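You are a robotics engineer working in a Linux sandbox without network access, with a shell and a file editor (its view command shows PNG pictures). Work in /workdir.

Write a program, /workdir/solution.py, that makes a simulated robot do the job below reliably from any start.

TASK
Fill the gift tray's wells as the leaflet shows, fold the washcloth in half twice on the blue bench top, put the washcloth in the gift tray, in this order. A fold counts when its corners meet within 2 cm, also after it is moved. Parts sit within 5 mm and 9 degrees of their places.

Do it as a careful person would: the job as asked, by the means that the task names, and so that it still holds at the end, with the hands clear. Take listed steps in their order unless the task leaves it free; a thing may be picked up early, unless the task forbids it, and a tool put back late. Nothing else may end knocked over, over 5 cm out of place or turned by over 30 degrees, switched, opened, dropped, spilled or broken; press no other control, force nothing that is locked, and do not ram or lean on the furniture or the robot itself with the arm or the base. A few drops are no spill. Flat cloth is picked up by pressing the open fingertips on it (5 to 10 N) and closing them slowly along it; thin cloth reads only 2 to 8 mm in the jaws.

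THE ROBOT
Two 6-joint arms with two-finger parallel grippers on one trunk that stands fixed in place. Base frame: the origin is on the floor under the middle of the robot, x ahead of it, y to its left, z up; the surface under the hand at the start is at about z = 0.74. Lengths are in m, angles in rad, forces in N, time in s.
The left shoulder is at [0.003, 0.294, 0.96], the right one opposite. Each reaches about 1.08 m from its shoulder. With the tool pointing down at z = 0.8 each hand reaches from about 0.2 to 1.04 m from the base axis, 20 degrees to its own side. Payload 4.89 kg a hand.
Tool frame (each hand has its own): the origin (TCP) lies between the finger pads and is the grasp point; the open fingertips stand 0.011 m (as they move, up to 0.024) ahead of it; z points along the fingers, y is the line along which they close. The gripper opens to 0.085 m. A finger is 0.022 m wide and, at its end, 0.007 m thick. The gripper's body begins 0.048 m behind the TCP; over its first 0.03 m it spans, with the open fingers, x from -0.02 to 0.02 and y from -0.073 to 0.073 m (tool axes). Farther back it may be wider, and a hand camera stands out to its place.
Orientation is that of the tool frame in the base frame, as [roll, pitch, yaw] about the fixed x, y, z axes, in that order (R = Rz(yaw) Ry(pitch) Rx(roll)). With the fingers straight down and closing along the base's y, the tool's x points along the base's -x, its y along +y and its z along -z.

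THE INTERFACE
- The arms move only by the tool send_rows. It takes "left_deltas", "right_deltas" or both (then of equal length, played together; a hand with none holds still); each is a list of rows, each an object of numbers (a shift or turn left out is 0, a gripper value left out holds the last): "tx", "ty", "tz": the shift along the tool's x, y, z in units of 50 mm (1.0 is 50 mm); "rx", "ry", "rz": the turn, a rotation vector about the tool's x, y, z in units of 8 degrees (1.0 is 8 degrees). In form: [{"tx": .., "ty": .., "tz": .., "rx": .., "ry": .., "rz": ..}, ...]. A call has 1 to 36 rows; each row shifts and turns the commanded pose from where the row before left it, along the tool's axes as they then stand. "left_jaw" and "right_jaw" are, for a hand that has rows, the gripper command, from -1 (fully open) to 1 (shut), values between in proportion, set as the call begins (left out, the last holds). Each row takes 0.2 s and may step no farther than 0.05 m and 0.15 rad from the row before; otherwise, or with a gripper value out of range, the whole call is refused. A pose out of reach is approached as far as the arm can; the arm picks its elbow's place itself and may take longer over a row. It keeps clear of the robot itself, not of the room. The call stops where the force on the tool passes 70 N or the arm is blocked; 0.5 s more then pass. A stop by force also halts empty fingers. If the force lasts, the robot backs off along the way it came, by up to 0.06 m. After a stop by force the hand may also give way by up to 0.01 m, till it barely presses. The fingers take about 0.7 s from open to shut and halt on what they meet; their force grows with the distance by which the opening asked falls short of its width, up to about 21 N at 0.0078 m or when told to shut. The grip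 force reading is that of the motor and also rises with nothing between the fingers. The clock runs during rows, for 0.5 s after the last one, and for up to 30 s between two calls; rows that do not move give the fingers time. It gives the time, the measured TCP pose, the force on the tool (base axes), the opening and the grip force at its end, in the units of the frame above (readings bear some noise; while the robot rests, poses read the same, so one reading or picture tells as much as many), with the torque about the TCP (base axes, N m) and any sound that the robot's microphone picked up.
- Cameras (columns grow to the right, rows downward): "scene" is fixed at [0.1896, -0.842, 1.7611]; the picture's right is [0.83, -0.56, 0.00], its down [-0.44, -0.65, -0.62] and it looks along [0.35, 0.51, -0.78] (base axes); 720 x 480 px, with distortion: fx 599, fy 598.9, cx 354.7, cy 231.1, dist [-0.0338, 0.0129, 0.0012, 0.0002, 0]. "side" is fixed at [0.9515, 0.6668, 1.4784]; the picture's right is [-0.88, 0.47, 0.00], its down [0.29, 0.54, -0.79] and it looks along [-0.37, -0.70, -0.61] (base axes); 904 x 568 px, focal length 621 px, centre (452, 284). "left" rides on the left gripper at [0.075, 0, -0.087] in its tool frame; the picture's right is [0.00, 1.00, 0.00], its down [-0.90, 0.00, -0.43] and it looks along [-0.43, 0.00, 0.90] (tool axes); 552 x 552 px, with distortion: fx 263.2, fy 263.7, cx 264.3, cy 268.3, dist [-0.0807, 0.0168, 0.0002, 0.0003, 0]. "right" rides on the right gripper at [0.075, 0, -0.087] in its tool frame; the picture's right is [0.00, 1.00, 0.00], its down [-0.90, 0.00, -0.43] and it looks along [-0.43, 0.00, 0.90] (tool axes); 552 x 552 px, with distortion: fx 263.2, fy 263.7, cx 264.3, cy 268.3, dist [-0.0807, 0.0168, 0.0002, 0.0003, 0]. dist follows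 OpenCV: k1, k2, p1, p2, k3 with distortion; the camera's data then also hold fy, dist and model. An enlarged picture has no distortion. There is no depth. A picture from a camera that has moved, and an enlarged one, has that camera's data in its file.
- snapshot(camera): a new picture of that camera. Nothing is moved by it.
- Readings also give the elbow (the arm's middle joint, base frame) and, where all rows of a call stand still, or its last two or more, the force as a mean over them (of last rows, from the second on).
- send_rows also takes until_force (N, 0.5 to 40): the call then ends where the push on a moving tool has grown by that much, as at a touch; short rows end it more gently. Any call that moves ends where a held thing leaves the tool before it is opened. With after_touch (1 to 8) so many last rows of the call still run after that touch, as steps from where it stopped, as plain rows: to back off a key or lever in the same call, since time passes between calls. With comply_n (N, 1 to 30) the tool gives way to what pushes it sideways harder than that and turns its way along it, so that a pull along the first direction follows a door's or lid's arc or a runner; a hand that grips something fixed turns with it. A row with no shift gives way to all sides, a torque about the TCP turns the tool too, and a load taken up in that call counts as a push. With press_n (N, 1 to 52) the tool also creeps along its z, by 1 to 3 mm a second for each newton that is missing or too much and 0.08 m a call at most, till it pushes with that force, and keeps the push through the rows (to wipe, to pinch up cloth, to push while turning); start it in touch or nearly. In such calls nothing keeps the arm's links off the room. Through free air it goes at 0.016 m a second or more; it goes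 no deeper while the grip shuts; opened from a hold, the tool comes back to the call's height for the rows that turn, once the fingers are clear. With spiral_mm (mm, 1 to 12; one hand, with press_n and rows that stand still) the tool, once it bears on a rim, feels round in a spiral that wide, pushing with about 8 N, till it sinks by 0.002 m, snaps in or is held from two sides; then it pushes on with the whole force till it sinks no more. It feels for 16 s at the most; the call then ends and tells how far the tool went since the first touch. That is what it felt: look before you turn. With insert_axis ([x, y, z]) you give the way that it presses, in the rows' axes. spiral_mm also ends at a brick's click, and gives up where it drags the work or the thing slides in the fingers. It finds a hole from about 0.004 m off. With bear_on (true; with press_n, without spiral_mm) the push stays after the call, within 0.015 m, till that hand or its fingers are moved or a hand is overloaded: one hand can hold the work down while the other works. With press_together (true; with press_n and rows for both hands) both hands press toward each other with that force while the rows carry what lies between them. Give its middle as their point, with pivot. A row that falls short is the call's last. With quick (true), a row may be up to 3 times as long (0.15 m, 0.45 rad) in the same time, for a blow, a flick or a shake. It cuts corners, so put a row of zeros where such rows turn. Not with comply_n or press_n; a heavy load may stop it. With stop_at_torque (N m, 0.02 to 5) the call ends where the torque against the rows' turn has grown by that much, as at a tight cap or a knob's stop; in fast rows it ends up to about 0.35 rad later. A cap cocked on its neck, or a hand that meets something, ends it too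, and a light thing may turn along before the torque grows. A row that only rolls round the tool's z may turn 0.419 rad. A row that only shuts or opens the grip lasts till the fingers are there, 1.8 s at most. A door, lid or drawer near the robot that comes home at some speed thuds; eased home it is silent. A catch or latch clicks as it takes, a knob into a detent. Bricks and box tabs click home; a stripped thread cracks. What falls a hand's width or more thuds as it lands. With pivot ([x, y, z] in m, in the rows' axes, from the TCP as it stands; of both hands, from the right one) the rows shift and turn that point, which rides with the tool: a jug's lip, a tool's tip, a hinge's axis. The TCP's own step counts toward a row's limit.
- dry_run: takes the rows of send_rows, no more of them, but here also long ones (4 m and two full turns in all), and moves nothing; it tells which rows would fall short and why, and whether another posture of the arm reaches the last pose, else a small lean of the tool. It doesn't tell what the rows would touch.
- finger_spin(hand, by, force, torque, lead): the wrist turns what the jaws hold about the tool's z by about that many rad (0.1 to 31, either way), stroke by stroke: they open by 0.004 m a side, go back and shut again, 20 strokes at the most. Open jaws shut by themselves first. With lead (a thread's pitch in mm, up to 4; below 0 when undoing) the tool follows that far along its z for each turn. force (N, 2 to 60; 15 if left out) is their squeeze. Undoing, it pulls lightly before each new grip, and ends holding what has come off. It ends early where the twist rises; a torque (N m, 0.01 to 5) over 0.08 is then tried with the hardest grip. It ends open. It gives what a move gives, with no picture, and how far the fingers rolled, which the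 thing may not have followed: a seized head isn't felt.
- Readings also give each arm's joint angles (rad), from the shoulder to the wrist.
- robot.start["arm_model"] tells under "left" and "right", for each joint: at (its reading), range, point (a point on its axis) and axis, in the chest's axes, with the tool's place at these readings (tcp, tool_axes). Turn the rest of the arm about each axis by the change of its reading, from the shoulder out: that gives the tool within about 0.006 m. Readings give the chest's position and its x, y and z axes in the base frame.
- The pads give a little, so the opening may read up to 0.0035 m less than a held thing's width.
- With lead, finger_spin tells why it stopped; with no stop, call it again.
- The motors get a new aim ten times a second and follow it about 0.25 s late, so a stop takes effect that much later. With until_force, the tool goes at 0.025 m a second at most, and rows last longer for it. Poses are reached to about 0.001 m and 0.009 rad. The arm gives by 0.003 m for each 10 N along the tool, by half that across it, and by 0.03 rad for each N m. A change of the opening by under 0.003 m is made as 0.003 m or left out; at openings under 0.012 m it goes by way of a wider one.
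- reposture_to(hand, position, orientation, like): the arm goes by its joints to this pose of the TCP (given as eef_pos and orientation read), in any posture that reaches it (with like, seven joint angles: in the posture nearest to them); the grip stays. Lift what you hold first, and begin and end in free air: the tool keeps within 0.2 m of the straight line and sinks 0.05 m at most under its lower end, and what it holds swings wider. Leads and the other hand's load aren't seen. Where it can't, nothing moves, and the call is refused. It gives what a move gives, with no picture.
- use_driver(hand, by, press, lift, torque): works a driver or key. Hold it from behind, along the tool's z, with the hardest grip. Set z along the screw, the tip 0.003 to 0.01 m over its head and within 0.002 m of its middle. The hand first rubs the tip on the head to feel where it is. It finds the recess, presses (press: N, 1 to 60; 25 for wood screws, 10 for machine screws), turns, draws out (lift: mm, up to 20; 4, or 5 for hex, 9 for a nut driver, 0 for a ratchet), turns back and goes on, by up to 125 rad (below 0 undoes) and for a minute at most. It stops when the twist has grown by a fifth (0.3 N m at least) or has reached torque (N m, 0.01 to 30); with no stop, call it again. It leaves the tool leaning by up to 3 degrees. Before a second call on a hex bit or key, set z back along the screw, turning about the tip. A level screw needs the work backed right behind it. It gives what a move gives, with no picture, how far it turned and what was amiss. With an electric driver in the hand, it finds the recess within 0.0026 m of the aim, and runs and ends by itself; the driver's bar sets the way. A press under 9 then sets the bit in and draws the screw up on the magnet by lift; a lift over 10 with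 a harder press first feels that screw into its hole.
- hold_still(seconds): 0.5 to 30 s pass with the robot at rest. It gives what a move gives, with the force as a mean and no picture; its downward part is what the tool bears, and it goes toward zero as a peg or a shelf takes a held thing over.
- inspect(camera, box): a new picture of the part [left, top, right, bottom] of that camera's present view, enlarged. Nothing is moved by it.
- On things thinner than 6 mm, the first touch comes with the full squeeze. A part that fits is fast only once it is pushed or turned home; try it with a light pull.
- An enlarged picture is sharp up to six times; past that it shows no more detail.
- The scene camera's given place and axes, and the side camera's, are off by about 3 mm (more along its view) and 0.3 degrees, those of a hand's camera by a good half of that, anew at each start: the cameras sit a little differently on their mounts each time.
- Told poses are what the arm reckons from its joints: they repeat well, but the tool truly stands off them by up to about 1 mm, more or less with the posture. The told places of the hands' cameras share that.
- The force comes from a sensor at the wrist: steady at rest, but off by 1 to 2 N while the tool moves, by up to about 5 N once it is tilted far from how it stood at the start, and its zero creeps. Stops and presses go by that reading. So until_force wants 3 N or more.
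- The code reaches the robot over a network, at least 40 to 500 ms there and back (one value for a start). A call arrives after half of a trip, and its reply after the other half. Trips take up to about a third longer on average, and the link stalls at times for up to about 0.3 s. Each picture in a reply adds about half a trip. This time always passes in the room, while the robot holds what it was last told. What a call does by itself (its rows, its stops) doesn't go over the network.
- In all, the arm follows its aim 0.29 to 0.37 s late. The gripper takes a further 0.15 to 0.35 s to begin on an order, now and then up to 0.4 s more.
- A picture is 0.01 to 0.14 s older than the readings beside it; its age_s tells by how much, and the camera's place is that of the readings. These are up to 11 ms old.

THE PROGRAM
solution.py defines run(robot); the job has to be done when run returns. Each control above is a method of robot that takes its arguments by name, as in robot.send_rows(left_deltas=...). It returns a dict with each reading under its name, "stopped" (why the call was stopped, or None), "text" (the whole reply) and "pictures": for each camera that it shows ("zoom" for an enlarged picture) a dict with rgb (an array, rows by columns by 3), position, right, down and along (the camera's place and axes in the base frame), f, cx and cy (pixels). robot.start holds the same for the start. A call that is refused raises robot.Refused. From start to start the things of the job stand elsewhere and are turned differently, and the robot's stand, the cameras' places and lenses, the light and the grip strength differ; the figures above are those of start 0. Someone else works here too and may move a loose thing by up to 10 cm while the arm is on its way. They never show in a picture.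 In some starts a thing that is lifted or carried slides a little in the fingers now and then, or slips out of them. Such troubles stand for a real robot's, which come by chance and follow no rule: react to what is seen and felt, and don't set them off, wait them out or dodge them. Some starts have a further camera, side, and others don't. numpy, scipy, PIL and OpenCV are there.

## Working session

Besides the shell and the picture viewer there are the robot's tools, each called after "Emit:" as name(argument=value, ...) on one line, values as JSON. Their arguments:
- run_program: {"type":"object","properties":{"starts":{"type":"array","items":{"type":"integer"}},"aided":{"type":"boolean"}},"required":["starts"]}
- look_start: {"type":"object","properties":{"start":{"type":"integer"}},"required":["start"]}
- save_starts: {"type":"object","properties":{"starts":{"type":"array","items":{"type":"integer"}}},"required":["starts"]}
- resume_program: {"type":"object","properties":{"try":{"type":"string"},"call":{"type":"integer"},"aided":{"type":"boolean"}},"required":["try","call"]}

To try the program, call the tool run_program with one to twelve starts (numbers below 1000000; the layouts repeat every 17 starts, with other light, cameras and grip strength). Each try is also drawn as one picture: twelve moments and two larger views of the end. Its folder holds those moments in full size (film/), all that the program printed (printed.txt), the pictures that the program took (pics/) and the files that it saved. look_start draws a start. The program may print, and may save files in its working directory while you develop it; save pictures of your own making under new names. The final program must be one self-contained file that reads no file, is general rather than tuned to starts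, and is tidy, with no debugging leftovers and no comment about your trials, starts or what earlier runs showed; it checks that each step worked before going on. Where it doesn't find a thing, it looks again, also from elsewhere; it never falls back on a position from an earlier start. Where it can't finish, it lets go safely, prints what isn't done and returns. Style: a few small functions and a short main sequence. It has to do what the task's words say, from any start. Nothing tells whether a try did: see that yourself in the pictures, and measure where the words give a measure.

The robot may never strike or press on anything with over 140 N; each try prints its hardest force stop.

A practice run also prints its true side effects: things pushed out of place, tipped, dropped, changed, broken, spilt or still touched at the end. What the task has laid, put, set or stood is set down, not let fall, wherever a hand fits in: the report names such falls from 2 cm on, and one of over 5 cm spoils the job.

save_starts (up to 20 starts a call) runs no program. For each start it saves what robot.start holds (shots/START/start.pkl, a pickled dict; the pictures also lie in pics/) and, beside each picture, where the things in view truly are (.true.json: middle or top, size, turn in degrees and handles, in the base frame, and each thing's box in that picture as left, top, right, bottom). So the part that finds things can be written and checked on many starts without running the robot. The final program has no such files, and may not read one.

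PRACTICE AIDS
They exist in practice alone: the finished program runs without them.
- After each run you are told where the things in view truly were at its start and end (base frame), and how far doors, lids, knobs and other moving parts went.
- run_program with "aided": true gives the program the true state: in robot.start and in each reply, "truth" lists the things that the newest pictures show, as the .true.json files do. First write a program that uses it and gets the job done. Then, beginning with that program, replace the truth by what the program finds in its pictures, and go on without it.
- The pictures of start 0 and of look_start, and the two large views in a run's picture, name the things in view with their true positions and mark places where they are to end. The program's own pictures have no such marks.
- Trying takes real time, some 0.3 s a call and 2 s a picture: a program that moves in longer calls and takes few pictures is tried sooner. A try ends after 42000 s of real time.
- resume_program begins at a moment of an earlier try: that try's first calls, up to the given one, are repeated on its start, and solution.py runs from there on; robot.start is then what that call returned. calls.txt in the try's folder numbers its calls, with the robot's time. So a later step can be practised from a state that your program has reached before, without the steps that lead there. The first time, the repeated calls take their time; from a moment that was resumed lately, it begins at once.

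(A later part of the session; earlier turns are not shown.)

```bash
cd /workdir; ls runs | tail -5; cat build.sh; wc -l src/*.py; cat dev/hook.py dev/clothonly.py
```

```text
020_start535
020_start554
020_start572
020_start593
020_start599
#!/bin/bash
# usage: build.sh [extra files]
cd /workdir; python3 - "$@" <<'P'
import glob,sys
open('solution.py','w').write('\n\n\n'.join(open(f).read().strip() for f in sorted(glob.glob('src/*.py'))+sys.argv[1:])+'\n')
P
python3 -c "exec(open('/workdir/solution.py').read(),{'__name__':'x'})" && wc -l solution.py
  179 src/a_head.py
   86 src/b_see.py
  204 src/c_things.py
   96 src/d_scene.py
  208 src/e_parts.py
  182 src/f_cloth.py
   25 src/z_main.py
  980 total
# ---- dev hook
import sys as _sys, inspect as _ins, os as _os, traceback as _tb
_T={}; _NAME={'pink':'shampoo miniature','blue':'cologne miniature','yellow':'lotion miniature','purple':'bath salt jar','green':'face cream jar','red':'body scrub jar'}
def _keep(rep):
    for t in rep.get('truth',[]) or []: _T[t['name']+('_top' if 'top' in t else '')]=t
def _who():
    return '/'.join(f.function for f in _ins.stack(0)[:9][::-1] if f.function in _FN)
class _Proxy:
    def __init__(s,r): s.r=r; s.start=r.start; s.Refused=r.Refused; s.n=0; s.pic=0; _keep(r.start)
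    def __getattr__(s,k):
        def call(**kw):
            rep=getattr(s.r,k)(**kw); s.n+=1; _keep(rep)
            if k=='send_rows':
                hs=[h for h in SIDE if h+'_deltas' in kw and (any(len(r)>1 for r in kw[h+'_deltas']) or True)]
                print(' ',s.n,'%.0f'%rep['t'],_who(),len(kw[hs[0]+'_deltas']),*['%s %s g%.1f F%s'%(h[0],np.round(rep[h+'_eef_pos'],4).tolist(),rep[h+'_finger_gap']*1e3,np.round(rep[h+'_ft_force']).astype(int).tolist()) for h in hs],'STOP '+str(rep['stopped']) if rep['stopped'] else '')
                for l in rep['text'].split('\n'):
                    if not l.startswith(('left_','right_','t:','chest','truth','stopped','left joints','right joints')) and l.strip(): print('   TEXT',l[:200])
                if 'washcloth' in _T and any(w in _who() for w in _CLOTH): _C=np.array(_T['washcloth']['own_corners']); print('     cloth',np.round(_C*1e3).astype(int).tolist(),_T['washcloth']['top_z'],'S %.0f'%(np.linalg.norm((_C[:,None]-_C)[...,:2],axis=2).max()*1e3))
            else:
                print(' ',s.n,k,_who())
                if any(w in _who() for w in _CLOTH): 
                    import pickle; pickle.dump((next(iter(rep['pictures'].values())),dict(_T),_who()),open('p%03d.pkl'%s.n,'wb'))
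            return rep
        return call
_SAVE=False
_CLOTH=('fold','cloth','pinch','lay_in')
_FN={k for k,v in list(globals().items()) if callable(v) and not k.startswith('_')}-{'run','fill_well'}
def _wrap(name,show):
    f=globals()[name]
    def g(*a,**k):
        r=f(*a,**k)
        try:
            m=show(r,*a)
            if m: print('>',name,m)
        except Exception as e: print('>',name,'?',repr(e))
        return r
    globals()[name]=g
def _mm(v): return np.round(np.array(v)*1e3,1).tolist()
def _part(P):
    if P is None: return 'None'
    t=_T.get(_NAME[P.colour])
    return '%s %s z%.3f %s'%(P.colour,_mm(P.xy),P.z,'LYING %.2f'%P.yaw if P.lying else '')+(' err %s tilt %s'%(_mm(P.xy-t['centre'][:2]),t['tilt']) if t else '')
_wrap('look_closely',lambda r,*a:_part(r[0]))
_wrap('read_label',lambda r,v,P:'%s rel %.0f'%(r[1],np.degrees(wrap(r[0]-angle_of(v.place[:2]-P.xy))))+(' err %.1f'%wrap(np.degrees(r[0])+90-_T[_NAME[P.colour]]['yaw'],360) if _T else ''))
_wrap('fit_wells',lambda r,*a:'%s %.1f mis %.2f %s'%(_mm(r[0].xy),np.degrees(r[0].yaw),r[2]*1e3,_mm(r[1]))+(' err %s'%_mm(r[0].xy-_T['gift tray']['centre'][:2]) if _T else ''))
_wrap('read_top_view',lambda r,*a:str(r and [round(w[0]/.059) for w in r.values()]))
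_wrap('survey',lambda r,*a:'tray %s %.1f parts %s'%(_mm(r.tray.xy),np.degrees(r.tray.yaw),{c:np.round(p.xy*1e3).tolist()+(['LY%.1f'%p.yaw] if p.lying else [])+([p.z] if p.z!=BENCH else []) for c,p in r.parts.items() if c not in a[1]}))
_wrap('plan_carry',lambda r,h,P,*a:str(r and (r[0],np.round(r[1],3).tolist(),np.round(carried(r[1],P,r[2]),3).tolist())))
_wrap('sits_right',lambda r,*a:str(r))
_wrap('lies_as_measured',lambda r,*a:str(r))
_wrap('pinch',lambda r,rig,c,pl,*a:'%s %s'%(r,_mm([rig.gap(h) for h in pl])))
_wrap('take',lambda r,rig,h,P,at:'%s %s %s %s'%(r,h,P.colour,np.round(at,3).tolist()))
def _seated(r,rig,P,well,sc):
    t=_T.get(_NAME[P.colour]); y=_T.get('gift tray')
    if not t: return '%s %s'%(r,P.colour)
    return '%s %s pos %s z %.3f yaw %.0f tilt %s'%(r,P.colour,_mm(turned(np.subtract(t['centre'],y['centre'])[:2],-np.radians(y['yaw']))-well[:2]),t['foot_top_z'][0],wrap(t['yaw']-y['yaw'],360),t['tilt'])
_wrap('insert',_seated)
_wrap('find_cloth',lambda r,*a:None if 'survey' in _who() else ('None' if r is None else '%s yaw %.1f size %s'%(_mm(r.xy),np.degrees(r.yaw),_mm(2*r.half))+(' true %s'%[_mm(turned(np.array(c[:2])-r.xy,-r.yaw)) for c in _T['washcloth']['own_corners']] if _T else '')))
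_run=run
def run(robot):
    _sys.stdout=open('log.txt','w',buffering=1)
    try: _run(_Proxy(robot))
    except Exception: _tb.print_exc(file=_sys.stdout); raise
def fill_wells(rig, wells): return {}
def read_leaflet(rig): return {}
```

```bash
cd /workdir; cat src/a_head.py src/b_see.py
```

```text
"""Fill the gift tray as the leaflet shows, fold the washcloth twice and lay it in the tray.

A pose is [x, y, z, yaw, lean x, lean y]. At yaw 0 the fingers point down with the camera toward
the robot; the lean is the level direction the fingers tip toward, its length the angle.
"""
from dataclasses import dataclass, replace
from itertools import product

import cv2
import numpy as np
from scipy.optimize import least_squares
from scipy.spatial.transform import Rotation

BENCH = 0.74
TIP = 0.023                     # from the TCP to the ends of nearly shut fingers
OPEN = 0.085
SIDE = {"left": 1, "right": -1}
WRIST_RANGE = 3.0


class Trouble(Exception):
    """A step that can't be finished."""


# ---------------------------------------------------------------- geometry

def toward(angle):
    return np.array([np.cos(angle), np.sin(angle)])


def angle_of(vector):
    return np.arctan2(vector[1], vector[0])


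def wrap(angle, period=2 * np.pi):
    return (angle + period / 2) % period - period / 2


def turned(points, angle):
    c, s = np.cos(angle), np.sin(angle)
    return np.asarray(points) @ np.array([[c, s], [-s, c]])


def pose(xy, z, yaw, lean=(0, 0)):
    return np.array([*xy, z, yaw, *lean], float)


def raised(at, z):
    return pose(at[:2], z, at[3], at[4:])


def axes(at):
    turn = Rotation.from_rotvec([at[5], -at[4], 0]) * Rotation.from_euler("z", at[3])
    return turn.as_matrix() * [-1, 1, -1]


def pose_with(position, tool_axes):
    fingers = tool_axes[:, 2]
    lean = toward(angle_of(fingers)) * np.arccos(np.clip(-fingers[2], -1, 1))
    back = Rotation.from_rotvec([-lean[1], lean[0], 0]).apply(-tool_axes[:, 0])
    return np.array([*position, angle_of(back), *lean])


def tip_pose(xy, z, yaw, lean=(0, 0)):
    """The pose that puts the fingertips, not the TCP, at this place."""
    at = pose(xy, z, yaw, lean)
    at[:3] -= TIP * axes(at)[:, 2]
    return at


def arm_plane(hand, at):
    """The heading of the arm, and its wrist as seen from the shoulder."""
    wrist = at[:3] - 0.242 * axes(at)[:, 2] - [0.06, 0.42 * SIDE[hand], 0.96]
    return angle_of(wrist) + SIDE[hand] * np.arcsin(0.133 / max(np.hypot(*wrist[:2]), 0.14)), wrist


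def spare_reach(hand, at):
    heading, wrist = arm_plane(hand, at)
    out = np.append(toward(heading), 0)
    link = np.cross(np.cross([0, 0, 1], out), axes(at)[:, 2])
    joint = wrist + 0.1 * link / np.linalg.norm(link)
    return 0.80 - np.hypot(joint @ out, joint[2])


def in_wrist_range(hand, at, limit=WRIST_RANGE):
    """The same pose, with its yaw written the way round that the wrist can turn."""
    heading = arm_plane(hand, at)[0]
    return pose(at[:2], at[2], heading + np.clip(wrap(at[3] - heading), -limit, limit), at[4:])


def outward(hand, xy):
    return angle_of(np.subtract(xy, [0.06, 0.42 * SIDE[hand]]))


def leaned_to_reach(hand, at):
    """The pose, with the fingers tipped away from the shoulder as far as reaching it needs."""
    at = at.copy()
    while spare_reach(hand, at) < 0 and np.hypot(*at[4:]) < 0.9:
        at[4:] += 0.05 * toward(outward(hand, at[:2]))
    return at


# ---------------------------------------------------------------- the arms

PARK = {hand: pose((0.52, 0.56 * side), 1.15, 0) for hand, side in SIDE.items()}


class Rig:
    """The two arms and their cameras."""

    def __init__(self, robot):
        self.robot, self.reading = robot, robot.start
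        self.mount = {hand: np.zeros(6) for hand in SIDE}
        self.tint, self.last_look = {}, {}

    def pose(self, hand):
        at = pose_with(self.reading[hand + "_eef_pos"],
                       Rotation.from_euler("xyz", self.reading[hand + "_orientation"]).as_matrix())
        return in_wrist_range(hand, at, np.pi)

    def gap(self, hand):
        return self.reading[hand + "_finger_gap"]

    def rows(self, hand, path, step):
        rows, here = [], self.pose(hand)
        for goal in (in_wrist_range(hand, at) for at in path):
            way = goal - here
            count = max(np.linalg.norm(way[:3]) / step, (abs(way[3]) + np.hypot(*way[4:])) / 0.135, 1)
            for there in np.linspace(here, goal, int(np.ceil(count)) + 1)[1:]:
                shift = axes(here).T @ (there - here)[:3] / 0.05
                turn = Rotation.from_matrix(axes(here).T @ axes(there)).as_rotvec() / np.radians(8)
                rows.append(dict(zip(("tx", "ty", "tz", "rx", "ry", "rz"), map(float, [*shift, *turn]))))
                here = there
        return rows

    def move(self, paths, step=0.045, gap=None, still=0, **options):
        """Lead each hand along its list of poses; tells why it was stopped, if it was."""
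        rows = {hand: self.rows(hand, path, step) for hand, path in paths.items()}
        count = max(map(len, rows.values())) + still
        if gap is not None:
            options.update({hand + "_jaw": float(1 - 2 * gap / OPEN) for hand in paths})
        for first in range(0, count, 36):
            deltas = {hand + "_deltas": (some + [{"tx": 0.0}] * (count - len(some)))[first:first + 36]
                      for hand, some in rows.items()}
            self.reading = self.robot.send_rows(**deltas, **options)
            if self.reading["stopped"]:
                break
        return self.reading["stopped"]

    def go(self, hand, *path, **options):
        return self.move({hand: path}, **options)

    def grip(self, hands, gap, still=1, **options):
        return self.move({hand: [] for hand in hands}, gap=gap, still=still, **options)

    def approach(self, hand, at, **options):
        """Go there while the other arm stands back."""
        return self.move({**{other: [PARK[other]] for other in SIDE}, hand: [leaned_to_reach(hand, at)]}, **options)

    def rise(self, hands, z):
        paths = {hand: [leaned_to_reach(hand, raised(self.pose(hand), z))] for hand in hands}
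        return self.move(paths, step=0.03)

    def look(self, hand):
        picture = self.robot.snapshot(camera=hand)["pictures"][hand]
        if hand not in self.tint:
            self.tint[hand] = bench_tint(View(picture, self.mount[hand]))
        view = View(picture, self.mount[hand], self.tint[hand])
        self.last_look[hand] = view, self.pose(hand)
        return view

    def zoom(self, hand, spot, size):
        """An enlarged picture that shows this many metres round a spot."""
        (view, then), now = self.last_look[hand], self.pose(hand)
        spot = then[:3] + axes(then) @ axes(now).T @ (spot - now[:3])
        half = min(view.scale(spot) * size / 2, 200)
        middle = np.clip(view.pixels(spot), half, len(view.rgb) - half)
        reply = self.robot.inspect(camera=hand, box=[int(edge) for edge in (*(middle - half), *(middle + half))])
        return View(reply["pictures"]["zoom"], self.mount[hand], self.tint[hand])
# ---------------------------------------------------------------- pictures

# Colours as they differ from the bench's, in the plane of log(r/g) and log(b/g):
# the direction in degrees, its tolerance, and the least and greatest distance.
COLOURS = {
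    "pink": (12, 13, 0.33, 9), "blue": (147, 30, 0.15, 9), "yellow": (-75, 12, 0.4, 9),
    "purple": (42, 15, 0.2, 9), "green": (-122, 25, 0.22, 9), "red": (-13, 11, 0.45, 9),
    "cloth": (-47, 12, 0.72, 9), "tray": (-47, 16, 0.14, 0.72), "wood": (-48, 14, 0.42, 0.72),
    "bench": (0, 180, 0, 0.09),
}
FAN = toward(np.linspace(0, 2 * np.pi, 32, endpoint=False))


def tints(rgb):
    level = np.log(cv2.GaussianBlur(rgb.astype(np.float32), (0, 0), 0.7) + 4)
    return level[..., [0, 2]] - level[..., [1]]


class View:
    """One picture, freed of distortion, with the place of its camera."""

    def __init__(self, picture, mount, bench=0):
        self.focal = np.array([picture["f"], picture.get("fy", picture["f"])])
        self.middle = np.array([picture["cx"], picture["cy"]])
        lens = np.vstack([np.column_stack([np.diag(self.focal), self.middle]), [0, 0, 1]])
        self.rgb = cv2.undistort(picture["rgb"], lens, np.array(picture.get("dist", np.zeros(5))))
        self.tint = tints(self.rgb) - bench
        self.told = np.array([picture[key] for key in ("position", "right", "down", "along")])
        self.remount(mount)

    def remount(self, mount):
        self.place = self.told[0] + mount[:3] @ self.told[1:]
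        self.axes = Rotation.from_rotvec(mount[3:]).as_matrix() @ self.told[1:]

    def pixels(self, points):
        seen = (points - self.place) @ self.axes.T
        return seen[..., :2] / np.maximum(seen[..., 2:], 0.01) * self.focal + self.middle

    def hit(self, pixels, z):
        """Where the rays through these pixels meet the level plane z."""
        rays = ((pixels - self.middle) / self.focal) @ self.axes[:2] + self.axes[2]
        return self.place[:2] + rays[..., :2] * (z - self.place[2]) / np.minimum(rays[..., 2:], -0.05)

    def scale(self, point):
        """Pixels to the metre at this point."""
        return self.focal[0] / max((point - self.place) @ self.axes[2], 0.01)

    def sample(self, image, points):
        where = self.pixels(points).astype(np.float32)
        return cv2.remap(image.astype(np.float32), where[..., 0], where[..., 1], cv2.INTER_LINEAR)

    def mask(self, colour):
        hue, tolerance, least, most = COLOURS[colour]
        off = wrap(np.degrees(np.arctan2(self.tint[..., 1], self.tint[..., 0])) - hue, 360)
        size = np.linalg.norm(self.tint, axis=2)
        found = (abs(off) <= tolerance) & (size > least) & (size < most) & (self.rgb.max(2) > 40)
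        return cv2.morphologyEx(found.astype(np.uint8), cv2.MORPH_OPEN, np.ones((3, 3)))

    def blobs(self, mask, bridge=0, most=5):
        """The pixels of each patch, the largest first; patches this many metres apart count as one."""
        width = 1 + int(bridge * self.focal[0] / (self.place[2] - BENCH))
        count, labels = cv2.connectedComponents(cv2.dilate(mask, np.ones((width, width))))
        labels *= mask
        sizes = np.bincount(labels.ravel(), minlength=count)
        return [np.argwhere(labels == i)[:, ::-1] for i in 1 + np.argsort(-sizes[1:])[:most] if sizes[i] > 15]


def bench_tint(view):
    """The tint of the bench: the commonest among the bluer half of what lies in front of the robot."""
    ground = np.mgrid[0.55:0.85:60j, -0.5:0.5:200j, BENCH:BENCH:1j].T[0]
    tint = view.sample(view.tint, ground)[view.sample(view.rgb[..., 1], ground) > 50]
    middle = np.median(tint[tint @ [-1, 1] > np.median(tint @ [-1, 1])], 0)
    return np.median(tint[np.linalg.norm(tint - middle, axis=1) < 0.1], 0)


def fit_outline(view, blob, body, guess):
    """Fit a convex body, given as body(values), to a patch; gives the values and the misfit in m."""
    extent = (blob @ FAN).max(0) + 0.5
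    scale = view.scale(body(np.array(guess)).points().mean(0))

    def errors(values):
        error = (view.pixels(body(values).points()) @ FAN).max(0) - extent
        return (error - np.clip(np.median(error), -1, 1.5)) / scale

    fit = least_squares(errors, guess, loss="soft_l1", f_scale=0.0005, x_scale=0.01)
    return fit.x, np.mean(abs(fit.fun))
```

```bash
cd /workdir; cat src/c_things.py src/d_scene.py
```

```text
# ---------------------------------------------------------------- bottles and jars

@dataclass
class Kind:
    rings: list                 # radius and height of the rings that span its shape
    width: float
    height: float
    label_height: float
    grip_height: float          # of the TCP over its foot


BOTTLE = Kind([(0.016, 0.001), (0.016, 0.04), (0.016, 0.064), (0.0103, 0.088)], 0.032, 0.088, 0.051, 0.055)
JAR = Kind([(0.018, 0.001), (0.018, 0.025), (0.019, 0.04), (0.019, 0.052)], 0.038, 0.052, 0.026, 0.049)
KINDS = {"pink": BOTTLE, "blue": BOTTLE, "yellow": BOTTLE, "purple": JAR, "green": JAR, "red": JAR}
LABEL_SPAN = 1.23               # from the middle of a label to its edge


@dataclass
class Part:
    colour: str
    xy: np.ndarray              # of its middle
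    z: float                    # of what it rests on
    yaw: float = 0              # the way its label faces; if it lies, the way its top does
    lying: bool = False

    @property
    def kind(self):
        return KINDS[self.colour]

    def frame(self):
        middle = np.array([*self.xy, self.z + (self.kind.width if self.lying else self.kind.height) / 2])
        return middle, Rotation.from_euler("yz", [np.pi / 2 * self.lying, self.yaw]).as_matrix()

    def points(self):
        """Points on its surface, but for what a well hides."""
        middle, turn = self.frame()
        rings = [np.column_stack([r * FAN.T, np.full(32, z - self.kind.height / 2)]) for r, z in self.kind.rings]
        points = middle + np.vstack(rings) @ turn.T
        if self.z == FLOOR and not self.lying:
            points[:, 2] = np.maximum(points[:, 2], INSERT)
        return points


def find_part(view, colour, levels):
    """The part that best explains a patch of this colour; levels(xy) lists what it may rest on."""
    fits = []
    for blob in view.blobs(view.mask(colour), bridge=0.02):
        spots = view.hit(blob, BENCH + 0.03)
        if not 0.0004 < cv2.contourArea(cv2.convexHull(spots.astype(np.float32))) < 0.012:
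            continue
        length = angle_of(np.linalg.eigh(np.cov(spots.T))[1][:, 1])
        for z, heading in product(levels(spots.mean(0)), ([], [length], [length + np.pi])):
            def part(values):
                return Part(colour, values[:2], z, *values[2:], lying=bool(heading))

            values, misfit = fit_outline(view, blob, part, [*spots.mean(0), *heading])
            fits.append((misfit * (1.3 if heading else 1), part(values)))
    misfit, best = min(fits, key=lambda fit: fit[0], default=(np.inf, None))
    return best if misfit < 0.003 else None


def shows(view, part):
    """Whether much of this part's place has its colour."""
    points = part.points()
    return view.sample(view.mask(part.colour), (points[:, None] + points) / 2).mean() > 0.3


def read_label(view, part):
    """The way a standing part's label faces, and whether one of its edges is in view to make that sure."""
    facing = angle_of(view.place[:2] - part.xy)
    angles = np.radians(np.arange(-56, 57))
    ring = part.xy + part.kind.rings[1][0] * toward(facing + angles).T
    points = np.array([np.column_stack([ring, np.full(len(ring), part.z + part.kind.label_height + dz)])
                       for dz in (-0.002, 0, 0.002)])
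    pale = 1 - view.sample(view.mask(part.colour), points).mean(0)
    choices = np.radians(np.arange(-180, 180))
    errors = abs((abs(wrap(angles - choices[:, None])) < LABEL_SPAN) - pale).mean(1)
    best = angle_of(toward(choices[errors < errors.min() + 0.003]).sum(1))
    return facing + best, 0.75 < abs(best) < 1.9 and errors.min() < 0.1


# ---------------------------------------------------------------- the tray and its leaflet

FLOOR, INSERT, RIM = 0.745, 0.767, 0.772
TRAY_CORNERS = np.array([[1, 1], [-1, 1], [-1, -1], [1, -1]]) * [0.095, 0.16]
COMPARTMENT = (0, -0.062)
# x, y and radius of each well: the bottles' row, then the jars'.
WELLS = [(0.05935 * column, y, radius) for y, radius in ((0.1215, 0.0166), (0.0622, 0.0196)) for column in (-1, 0, 1)]


@dataclass
class Tray:
    """Its y axis points from the compartment to the wells."""
    xy: np.ndarray
    yaw: float

    def at(self, spots, z=None):
        xy = self.xy + turned(spots, self.yaw)
        return xy if z is None else np.concatenate([xy, np.full((*xy.shape[:-1], 1), z)], -1)

    def outside(self, xy):
        """How far points lie beyond the outline."""
        return (abs(turned(xy - self.xy, -self.yaw)) - TRAY_CORNERS[0]).max(-1)

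    def points(self):
        edge = np.linspace(TRAY_CORNERS, np.roll(TRAY_CORNERS, 1, 0), 24).reshape(-1, 2)
        return np.vstack([self.at(edge, BENCH), self.at(edge, RIM)])

    def seated(self, colour, well):
        """The part as it is to stand in this well, with its label toward the compartment."""
        return Part(colour, self.at(well[:2]), FLOOR, self.yaw - np.pi / 2)


def find_tray(view):
    fits = []
    for blob in view.blobs(view.mask("tray")):
        middle, sides, degrees = cv2.minAreaRect(view.hit(blob, INSERT).astype(np.float32))
        if 0.16 < min(sides) < 0.25 and 0.27 < max(sides) < 0.38:
            guess = np.array([*middle, np.radians(degrees + 90 * (sides[0] > sides[1]))])
            fits.append(fit_outline(view, blob, lambda v: Tray(v[:2], v[2]), guess))
    values, misfit = min(fits, key=lambda fit: fit[1], default=(None, np.inf))
    if misfit > 0.005:
        return None
    end = np.mgrid[-0.08:0.08:17j, 0.05:0.14:10j].T
    ends = [Tray(values[:2], values[2] + turn) for turn in (0, np.pi)]
    return max(ends, key=lambda tray: view.sample(view.mask("wood"), tray.at(-end, FLOOR)).mean())


def rim_pixels(view, tray, well, reach):
    """Where the picture turns brighter fastest on the way out of this well."""
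    radii = well[2] + np.arange(-reach, reach, 0.0002)
    points = tray.at(well[:2] + radii[:, None, None] * FAN.T, INSERT)
    profile = cv2.GaussianBlur(view.sample(view.rgb[..., 1], points), (1, 0), 0, sigmaY=2.5)
    return view.pixels(points[np.gradient(profile, axis=0).argmax(0), np.arange(32)])


def rim_errors(view, tray, well, pixels):
    return np.linalg.norm(view.hit(pixels, INSERT) - tray.at(well[:2]), axis=1) - well[2]


def fit_wells(views, tray, wells, mount=None):
    """Refine the tray's place by the rims of its wells; with mount, that of the camera as well."""
    start = np.array([*tray.xy, tray.yaw, *([] if mount is None else mount)])
    spread = np.array([0.01, 0.01, 0.02] + [0.002] * 3 + [0.004] * 3)[:len(start)]
    values = start
    for reach in (0.011, 0.005, 0.002):
        rims = [(view, well, rim_pixels(view, tray, well, reach)) for view in views for well in wells]

        def errors(values):
            for view in views if mount is not None else []:
                view.remount(values[3:])
            found = [rim_errors(view, Tray(values[:2], values[2]), well, pixels) for view, well, pixels in rims]
            return np.concatenate([*found, 0.0005 * (values - start) / spread])

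        fit = least_squares(errors, values, loss="soft_l1", f_scale=reach / 8, x_scale=spread)
        values = fit.x
        tray = Tray(values[:2], values[2])
    return tray, values[3:], np.median(abs(fit.fun))


def read_top_view(view):
    """The well of each colour, from the two rows of dots in the leaflet's view from above."""
    dots = [[blob.mean(0) @ [1, -1j] for blob in view.blobs(view.mask(colour), most=8)] for colour in KINDS]
    if not all(dots):
        return None
    sixes = np.array(np.meshgrid(*dots)).reshape(6, -1).T.reshape(-1, 2, 3)
    rows = sixes.mean(2, keepdims=True)
    columns = (sixes - rows) / (rows[:, :1] - rows[:, 1:] + 1e-9) * 1j
    errors = abs(np.sort(columns) - [-1, 0, 1]).max((1, 2))
    if errors.min() > 0.15:
        return None
    numbers = np.round(columns[errors.argmin()].real).astype(int) + [[1], [4]]
    return {colour: WELLS[number] for colour, number in zip(KINDS, numbers.ravel())}


# ---------------------------------------------------------------- the washcloth

@dataclass
class Cloth:
    """The outline; u runs away from the robot and v to its left."""
    xy: np.ndarray
    yaw: float
    half: np.ndarray

    def at(self, u, v):
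        return self.xy + turned((u, v), self.yaw)

    def outside(self, xy):
        """How far points lie beyond the outline."""
        return (abs(turned(xy - self.xy, -self.yaw)) - self.half).max(-1)


def find_cloth(view, z=BENCH + 0.004):
    patches = cv2.findContours(view.mask("cloth"), cv2.RETR_EXTERNAL, cv2.CHAIN_APPROX_NONE)[0]
    if not patches:
        return None
    outline = view.hit(max(patches, key=cv2.contourArea)[:, 0], z)
    middle, _, degrees = cv2.minAreaRect(outline.astype(np.float32))
    yaw = wrap(np.radians(degrees), np.pi / 2)
    fit = least_squares(lambda v: Cloth(v[:2], v[2], v[3:]).outside(outline),
                        [*middle, yaw, *np.ptp(turned(outline, -yaw), axis=0) / 2], loss="soft_l1", f_scale=0.002)
    if min(fit.x[3:]) < 0.04 or np.mean(abs(fit.fun)) > 0.006:
        return None
    return Cloth(fit.x[:2], fit.x[2], fit.x[3:])
# ---------------------------------------------------------------- looking round

LOOKOUTS = [{"left": pose((x, 0.27 + y), 1.2, 0, (0.2, 0)), "right": pose((x, -0.38 + y), 1.2, 0, (0.2, 0))}
            for x, y in ((0.6, 0), (0.5, 0.15), (0.66, -0.15))]
CELL = 0.005
GRID = np.mgrid[0.35:1.1:CELL, -0.6:0.6:CELL].T


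@dataclass
class Scene:
    tray: Tray
    cloth: Cloth
    bare: np.ndarray            # for each point of the grid, whether the bench shows there
    leaflet: np.ndarray         # points on it
    parts: dict

    def levels(self, xy):
        if self.tray.outside(xy) < 0.01:
            return [BENCH, FLOOR, INSERT]
        return [BENCH + 0.006 * (self.cloth.outside(xy) < 0)]

    def obstacles(self, but=None):
        parts = [part.points() for part in self.parts.values() if part.colour != but]
        return np.vstack([self.tray.points(), self.leaflet, *parts])

    def front(self):
        """How near the bench's edge comes."""
        return GRID[0, self.bare.sum(0) > 40, 0].min()


def first_found(find, views, *details):
    return next(filter(None, (find(view, *details) for view in views)), None)


def on_grid(views, colour):
    """For each view, at which points of the grid this colour shows."""
    ground = np.dstack([GRID, np.full(GRID.shape[:2], BENCH)])
    return np.array([view.sample(view.mask(colour), ground) > 0.5 for view in views])


def leaflet_points(views, tray):
    """The leaflet is the pale patch at the back that both hands see; it leans away from its foot."""
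    pale = on_grid(views, "tray").all(0) & (GRID[..., 0] > 0.7) & (tray.outside(GRID) > 0.03)
    pale = cv2.morphologyEx(pale.astype(np.uint8), cv2.MORPH_OPEN, np.ones((9, 9)))
    heights = BENCH + 1.4 * CELL * pale.cumsum(1)
    return np.dstack([GRID, heights])[::3, ::2][pale[::3, ::2] > 0]


def survey(rig, seated):
    """Look over the bench, from further places while something is missing; strikes from seated what isn't."""
    views = []
    for places in LOOKOUTS:
        rig.move({hand: [at] for hand, at in places.items()}, gap=OPEN)
        views += [rig.look(hand) for hand in SIDE]
        tray, cloth = (first_found(find, views[::-1]) for find in (find_tray, find_cloth))
        if not (tray and cloth):
            continue
        scene = Scene(tray, cloth, on_grid(views, "bench").any(0), leaflet_points(views[:2], tray), {})
        for colour in KINDS:
            part = colour in seated and tray.seated(colour, seated[colour])
            if not (part and any(shows(view, part) for view in views)):
                seated.pop(colour, None)
                part = first_found(find_part, views, colour, scene.levels)
            if part:
                scene.parts[colour] = part
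        if len(scene.parts) == len(KINDS):
            break
    if not (tray and cloth):
        raise Trouble("can't find the " + ("washcloth" if tray else "tray"))
    return scene


def read_leaflet(rig):
    for x, y in ((0.72, -0.12), (0.72, 0.08), (0.66, -0.3), (0.6, -0.1)):
        rig.approach("right", pose((x, y), 1.1, 0, (0.6, 0)))
        for ahead in (0.2, 0.08):
            wells = read_top_view(rig.zoom("right", np.array([x + ahead, y + 0.03, 0.83]), 0.32))
            if wells:
                return wells
    raise Trouble("can't read the leaflet")


def calibrate(rig):
    """Learn how the right camera sits on its mount, from the wells as seen from three sides."""
    for _ in range(3):
        tray, views = survey(rig, {}).tray, []
        middle = tray.at(np.mean(WELLS, 0)[:2])
        for swing in (-np.pi / 2, 0, np.pi / 2):
            yaw = outward("right", middle) + swing
            rig.approach("right", pose(middle + 0.03 * toward(yaw), CARRY, yaw))
            views.append(rig.look("right"))
        _, mount, misfit = fit_wells(views, tray, WELLS, np.zeros(6))
        if misfit < 0.0005:
            rig.mount["right"] = mount
            return
    raise Trouble("can't make out the tray's wells")
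```

```bash
cd /workdir; cat src/e_parts.py
```

```text
# ---------------------------------------------------------------- planning a carry

HOVER, CARRY = 0.88, 0.915      # heights at which the hand clears the bottles, empty and laden
SLACK = 0.016                   # by which the fingers open wider than a part
TURNS = np.radians(np.arange(0, 360, 10))


def clearance(at, gap, obstacles):
    """How near the gripper comes to these points: its fingers, their links, its body, its camera."""
    x, y, z = ((obstacles - at[:3]) @ axes(at)).T
    boxes = [(-0.011, 0.011, gap / 2 + 0.012, TIP), (-0.018, 0.018, gap / 2 + 0.03, -0.024),
             (-0.02, 0.02, 0.073, -0.048), (-0.055, 0.095, 0.05, -0.075)]
    return min(np.linalg.norm(np.maximum([np.maximum(back - x, x - front), abs(y) - side, z - end], 0), axis=0).min()
               for back, front, side, end in boxes)


def merit(hand, at, gap, obstacles):
    """Below zero for a pose that can't be taken; best with room all round, upright and facing outward."""
    twist, lean = abs(wrap(at[3] - arm_plane(hand, at)[0])), np.hypot(*at[4:])
    if spare_reach(hand, at) < 0 or twist > WRIST_RANGE - 0.15 or lean > 1:
        return -np.inf
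    room = min(clearance(at, gap, obstacles), 0.014) - 0.002
    return room * (1 - 0.1 * twist) / (1 + 3 * lean)


def grasps(part):
    if not part.lying:
        return [pose(part.xy, part.z + part.kind.grip_height, yaw, tilt * toward(yaw))
                for yaw, tilt in product(TURNS, (0, 0.15, 0.3, 0.5))]
    along, across = toward(part.yaw), toward(part.yaw + np.pi / 2)
    tilts = [(-0.9, 0), (-0.75, 0), *product((-0.4, 0, 0.4), (-0.25, 0, 0.25))]
    return [tip_pose(part.xy + 0.012 * roll * across, part.z + 0.004 + 0.011 * abs(tilt) + 0.03 * abs(roll),
                     part.yaw + np.pi * (tilt > 0), tilt * along + roll * across) for tilt, roll in tilts]


def carried(at, part, goal):
    """Where the hand that holds the part at this pose has to be for the part to be at its goal."""
    (middle, turn), (new_middle, new_turn) = part.frame(), goal.frame()
    motion = new_turn @ turn.T
    return pose_with(new_middle + motion @ (at[:3] - middle), motion @ axes(at))


def plan_carry(hands, part, goals, scene):
    """The hand, grasp and goal that leave the most room at both ends, if there are any."""
    obstacles, gap = scene.obstacles(part.colour), part.kind.width + SLACK
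    takes = [(merit(hand, at, gap, obstacles), hand, at) for hand in hands for at in grasps(part)]
    takes = sorted((take for take in takes if take[0] > 0), key=lambda take: -take[0])[:800 // len(goals)]
    plans = [(first, merit(hand, carried(at, part, goal), gap - SLACK / 2, obstacles), (hand, at, goal))
             for (first, hand, at), goal in product(takes, goals)]
    return max((plan for plan in plans if plan[1] > 0), key=lambda plan: plan[0] * plan[1], default=[None])[-1]


def free_spot(part, scene):
    """A place on the bare bench that both hands reach, well away from its edge and from other things."""
    free = cv2.distanceTransform(np.pad(scene.bare, 1).astype(np.uint8), cv2.DIST_L2, 5)[1:-1, 1:-1] * CELL
    obstacles, front = scene.obstacles(part.colour)[:, :2], scene.front()

    def ease(xy, bare):
        reach = min(spare_reach(hand, pose(xy, HOVER, 0)) for hand in SIDE)
        return min(2 * (bare - 0.028), np.linalg.norm(obstacles - xy, axis=1).min() - 0.045,
                   3 * reach, (xy[0] - front - 0.03) / 3)

    spots = [spot for spot in zip(GRID[::2, ::2].reshape(-1, 2), free[::2, ::2].ravel()) if spot[1] > 0.03]
    if not spots:
        raise Trouble("no free place on the bench")
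    return max(spots, key=lambda spot: ease(*spot))[0]


def plan_relay(hands, part, spot, scene):
    """To stand the part at the spot or, failing that, to lay it there the right way round to be stood up."""
    standing = [Part(part.colour, spot, BENCH, yaw) for yaw in TURNS[::2]]
    lying = [Part(part.colour, spot, BENCH, yaw, True) for yaw in (-2.4, 2.4)]
    plan = plan_carry(hands, part, standing, scene) or part.lying and plan_carry(hands, part, lying, scene)
    if not plan:
        raise Trouble(f"can't get at the {part.colour} part")
    return plan


# ---------------------------------------------------------------- filling the wells

def look_closely(rig, hand, part, scene, yaw):
    rig.approach(hand, pose(part.xy - 0.03 * toward(yaw), HOVER + part.z - BENCH, yaw))
    view = rig.zoom(hand, part.frame()[0], 0.13)
    return find_part(view, part.colour, scene.levels), view


def find_label(rig, part, scene):
    """The part anew with the way its label faces, or None if it no longer stands there."""
    ahead = yaw = outward("right", part.xy)
    for _ in range(4):
        part, view = look_closely(rig, "right", part, scene, yaw)
        if not part or part.lying:
            return None
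        label, sure = read_label(view, part)
        if sure:
            return replace(part, yaw=label)
        yaw = min((label + np.pi - 1.35, label + np.pi + 1.35), key=lambda yaw: abs(wrap(yaw - ahead)))
    return None


def holds(rig, hand, part):
    return abs(rig.gap(hand) - part.kind.width + 0.001) < 0.004


def take(rig, hand, part, at):
    above = raised(at, HOVER + part.z - BENCH)
    rig.approach(hand, above, gap=part.kind.width + SLACK)
    rig.go(hand, above)
    if not rig.go(hand, at, until_force=6):
        rig.grip([hand], 0, still=3)
    if not holds(rig, hand, part):
        rig.grip([hand], part.kind.width + SLACK)
    rig.rise([hand], CARRY)
    return holds(rig, hand, part)


def lower(rig, hand, part, at, slowly_from):
    """Come down on a pose till the load touches; tells whether it is still held."""
    for path in ([leaned_to_reach(hand, raised(at, CARRY))], [raised(at, HOVER)]):
        rig.go(hand, *path, step=0.03)
    if holds(rig, hand, part) and not rig.go(hand, raised(at, at[2] + slowly_from), step=0.02, until_force=6):
        rig.go(hand, raised(at, at[2] - 0.025), step=0.002, until_force=4)
    return holds(rig, hand, part)


def stand(rig, hand, part, at):
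    rig.approach(hand, raised(at, CARRY), step=0.03)
    if holds(rig, hand, part) and lower(rig, hand, part, at, 0.008):
        rig.grip([hand], part.kind.width + SLACK / 2)
    rig.rise([hand], CARRY)


def relay(rig, part, scene):
    """Bring a part to where the right hand can take it standing."""
    spot = free_spot(part, scene)
    hand = plan_relay(SIDE, part, spot, scene)[0]
    part, _ = look_closely(rig, hand, part, scene, outward(hand, part.xy))
    if part:
        hand, at, goal = plan_relay(SIDE, part, spot, scene)
        if take(rig, hand, part, at):
            stand(rig, hand, part, carried(at, part, goal))


def aim_at_well(rig, tray, well, yaw):
    """Bring the camera right over a well and measure where the tray is."""
    rig.approach("right", pose(tray.at(well[:2]) + 0.06 * toward(yaw), CARRY, yaw), step=0.03)
    tray, _, misfit = fit_wells([rig.zoom("right", tray.at(well[:2], INSERT), 0.08)], tray, [well])
    return tray if misfit < 0.0005 else None


def seat(rig, part, at):
    """Lower the held part into its well, feeling for the hole if it meets the rim."""
    def home():
        return holds(rig, "right", part) and rig.pose("right")[2] - at[2] < 0.012

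    if lower(rig, "right", part, at, INSERT - FLOOR + 0.006) and not home():
        rig.grip(["right"], None, still=3, press_n=10, spiral_mm=5, insert_axis=list(-axes(at)[2]))
    done = home()
    if done:
        rig.grip(["right"], part.kind.width + SLACK / 2)
    rig.rise(["right"], CARRY)
    return done


def sits_right(rig, goal):
    rig.grip(["right"], OPEN)
    view = rig.zoom("right", goal.frame()[0], 0.11)
    part = find_part(view, goal.colour, lambda xy: [FLOOR])
    if not part or part.lying or np.linalg.norm(part.xy - goal.xy) > 0.008:
        return False
    label, sure = read_label(view, part)
    return not sure or abs(wrap(label - goal.yaw)) < 0.14


def insert(rig, part, well, scene):
    """Take a standing part with the right hand and seat it; tells whether it went home."""
    part = find_label(rig, part, scene)
    plan = part and plan_carry(["right"], part, [scene.tray.seated(part.colour, well)], scene)
    if part and not plan:
        relay(rig, part, scene)
    if not plan or not take(rig, "right", part, plan[1]):
        return False
    _, at, goal = plan
    tray = aim_at_well(rig, scene.tray, well, carried(at, part, goal)[3])
    if tray and holds(rig, "right", part):
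        goal = tray.seated(part.colour, well)
        if seat(rig, part, carried(at, part, goal)):
            return sits_right(rig, goal)
    if holds(rig, "right", part):
        stand(rig, "right", part, at)
    return False


def fill_wells(rig, wells, seated):
    """Seat one part after the other, with a new look round each time; gives the scene at the end."""
    for _ in range(40):
        scene = survey(rig, seated)
        colour = next((colour for colour in wells if colour not in seated), None)
        if not colour:
            return scene
        part = scene.parts.get(colour)
        if not part:
            raise Trouble(f"can't find the {colour} part")
        if part.lying or part.z != BENCH or spare_reach("right", pose(part.xy, BENCH, 0)) < 0:
            relay(rig, part, scene)
        elif insert(rig, part, wells[colour], scene):
            seated[colour] = wells[colour]
    raise Trouble(f"the {colour} part doesn't go into its well")
```

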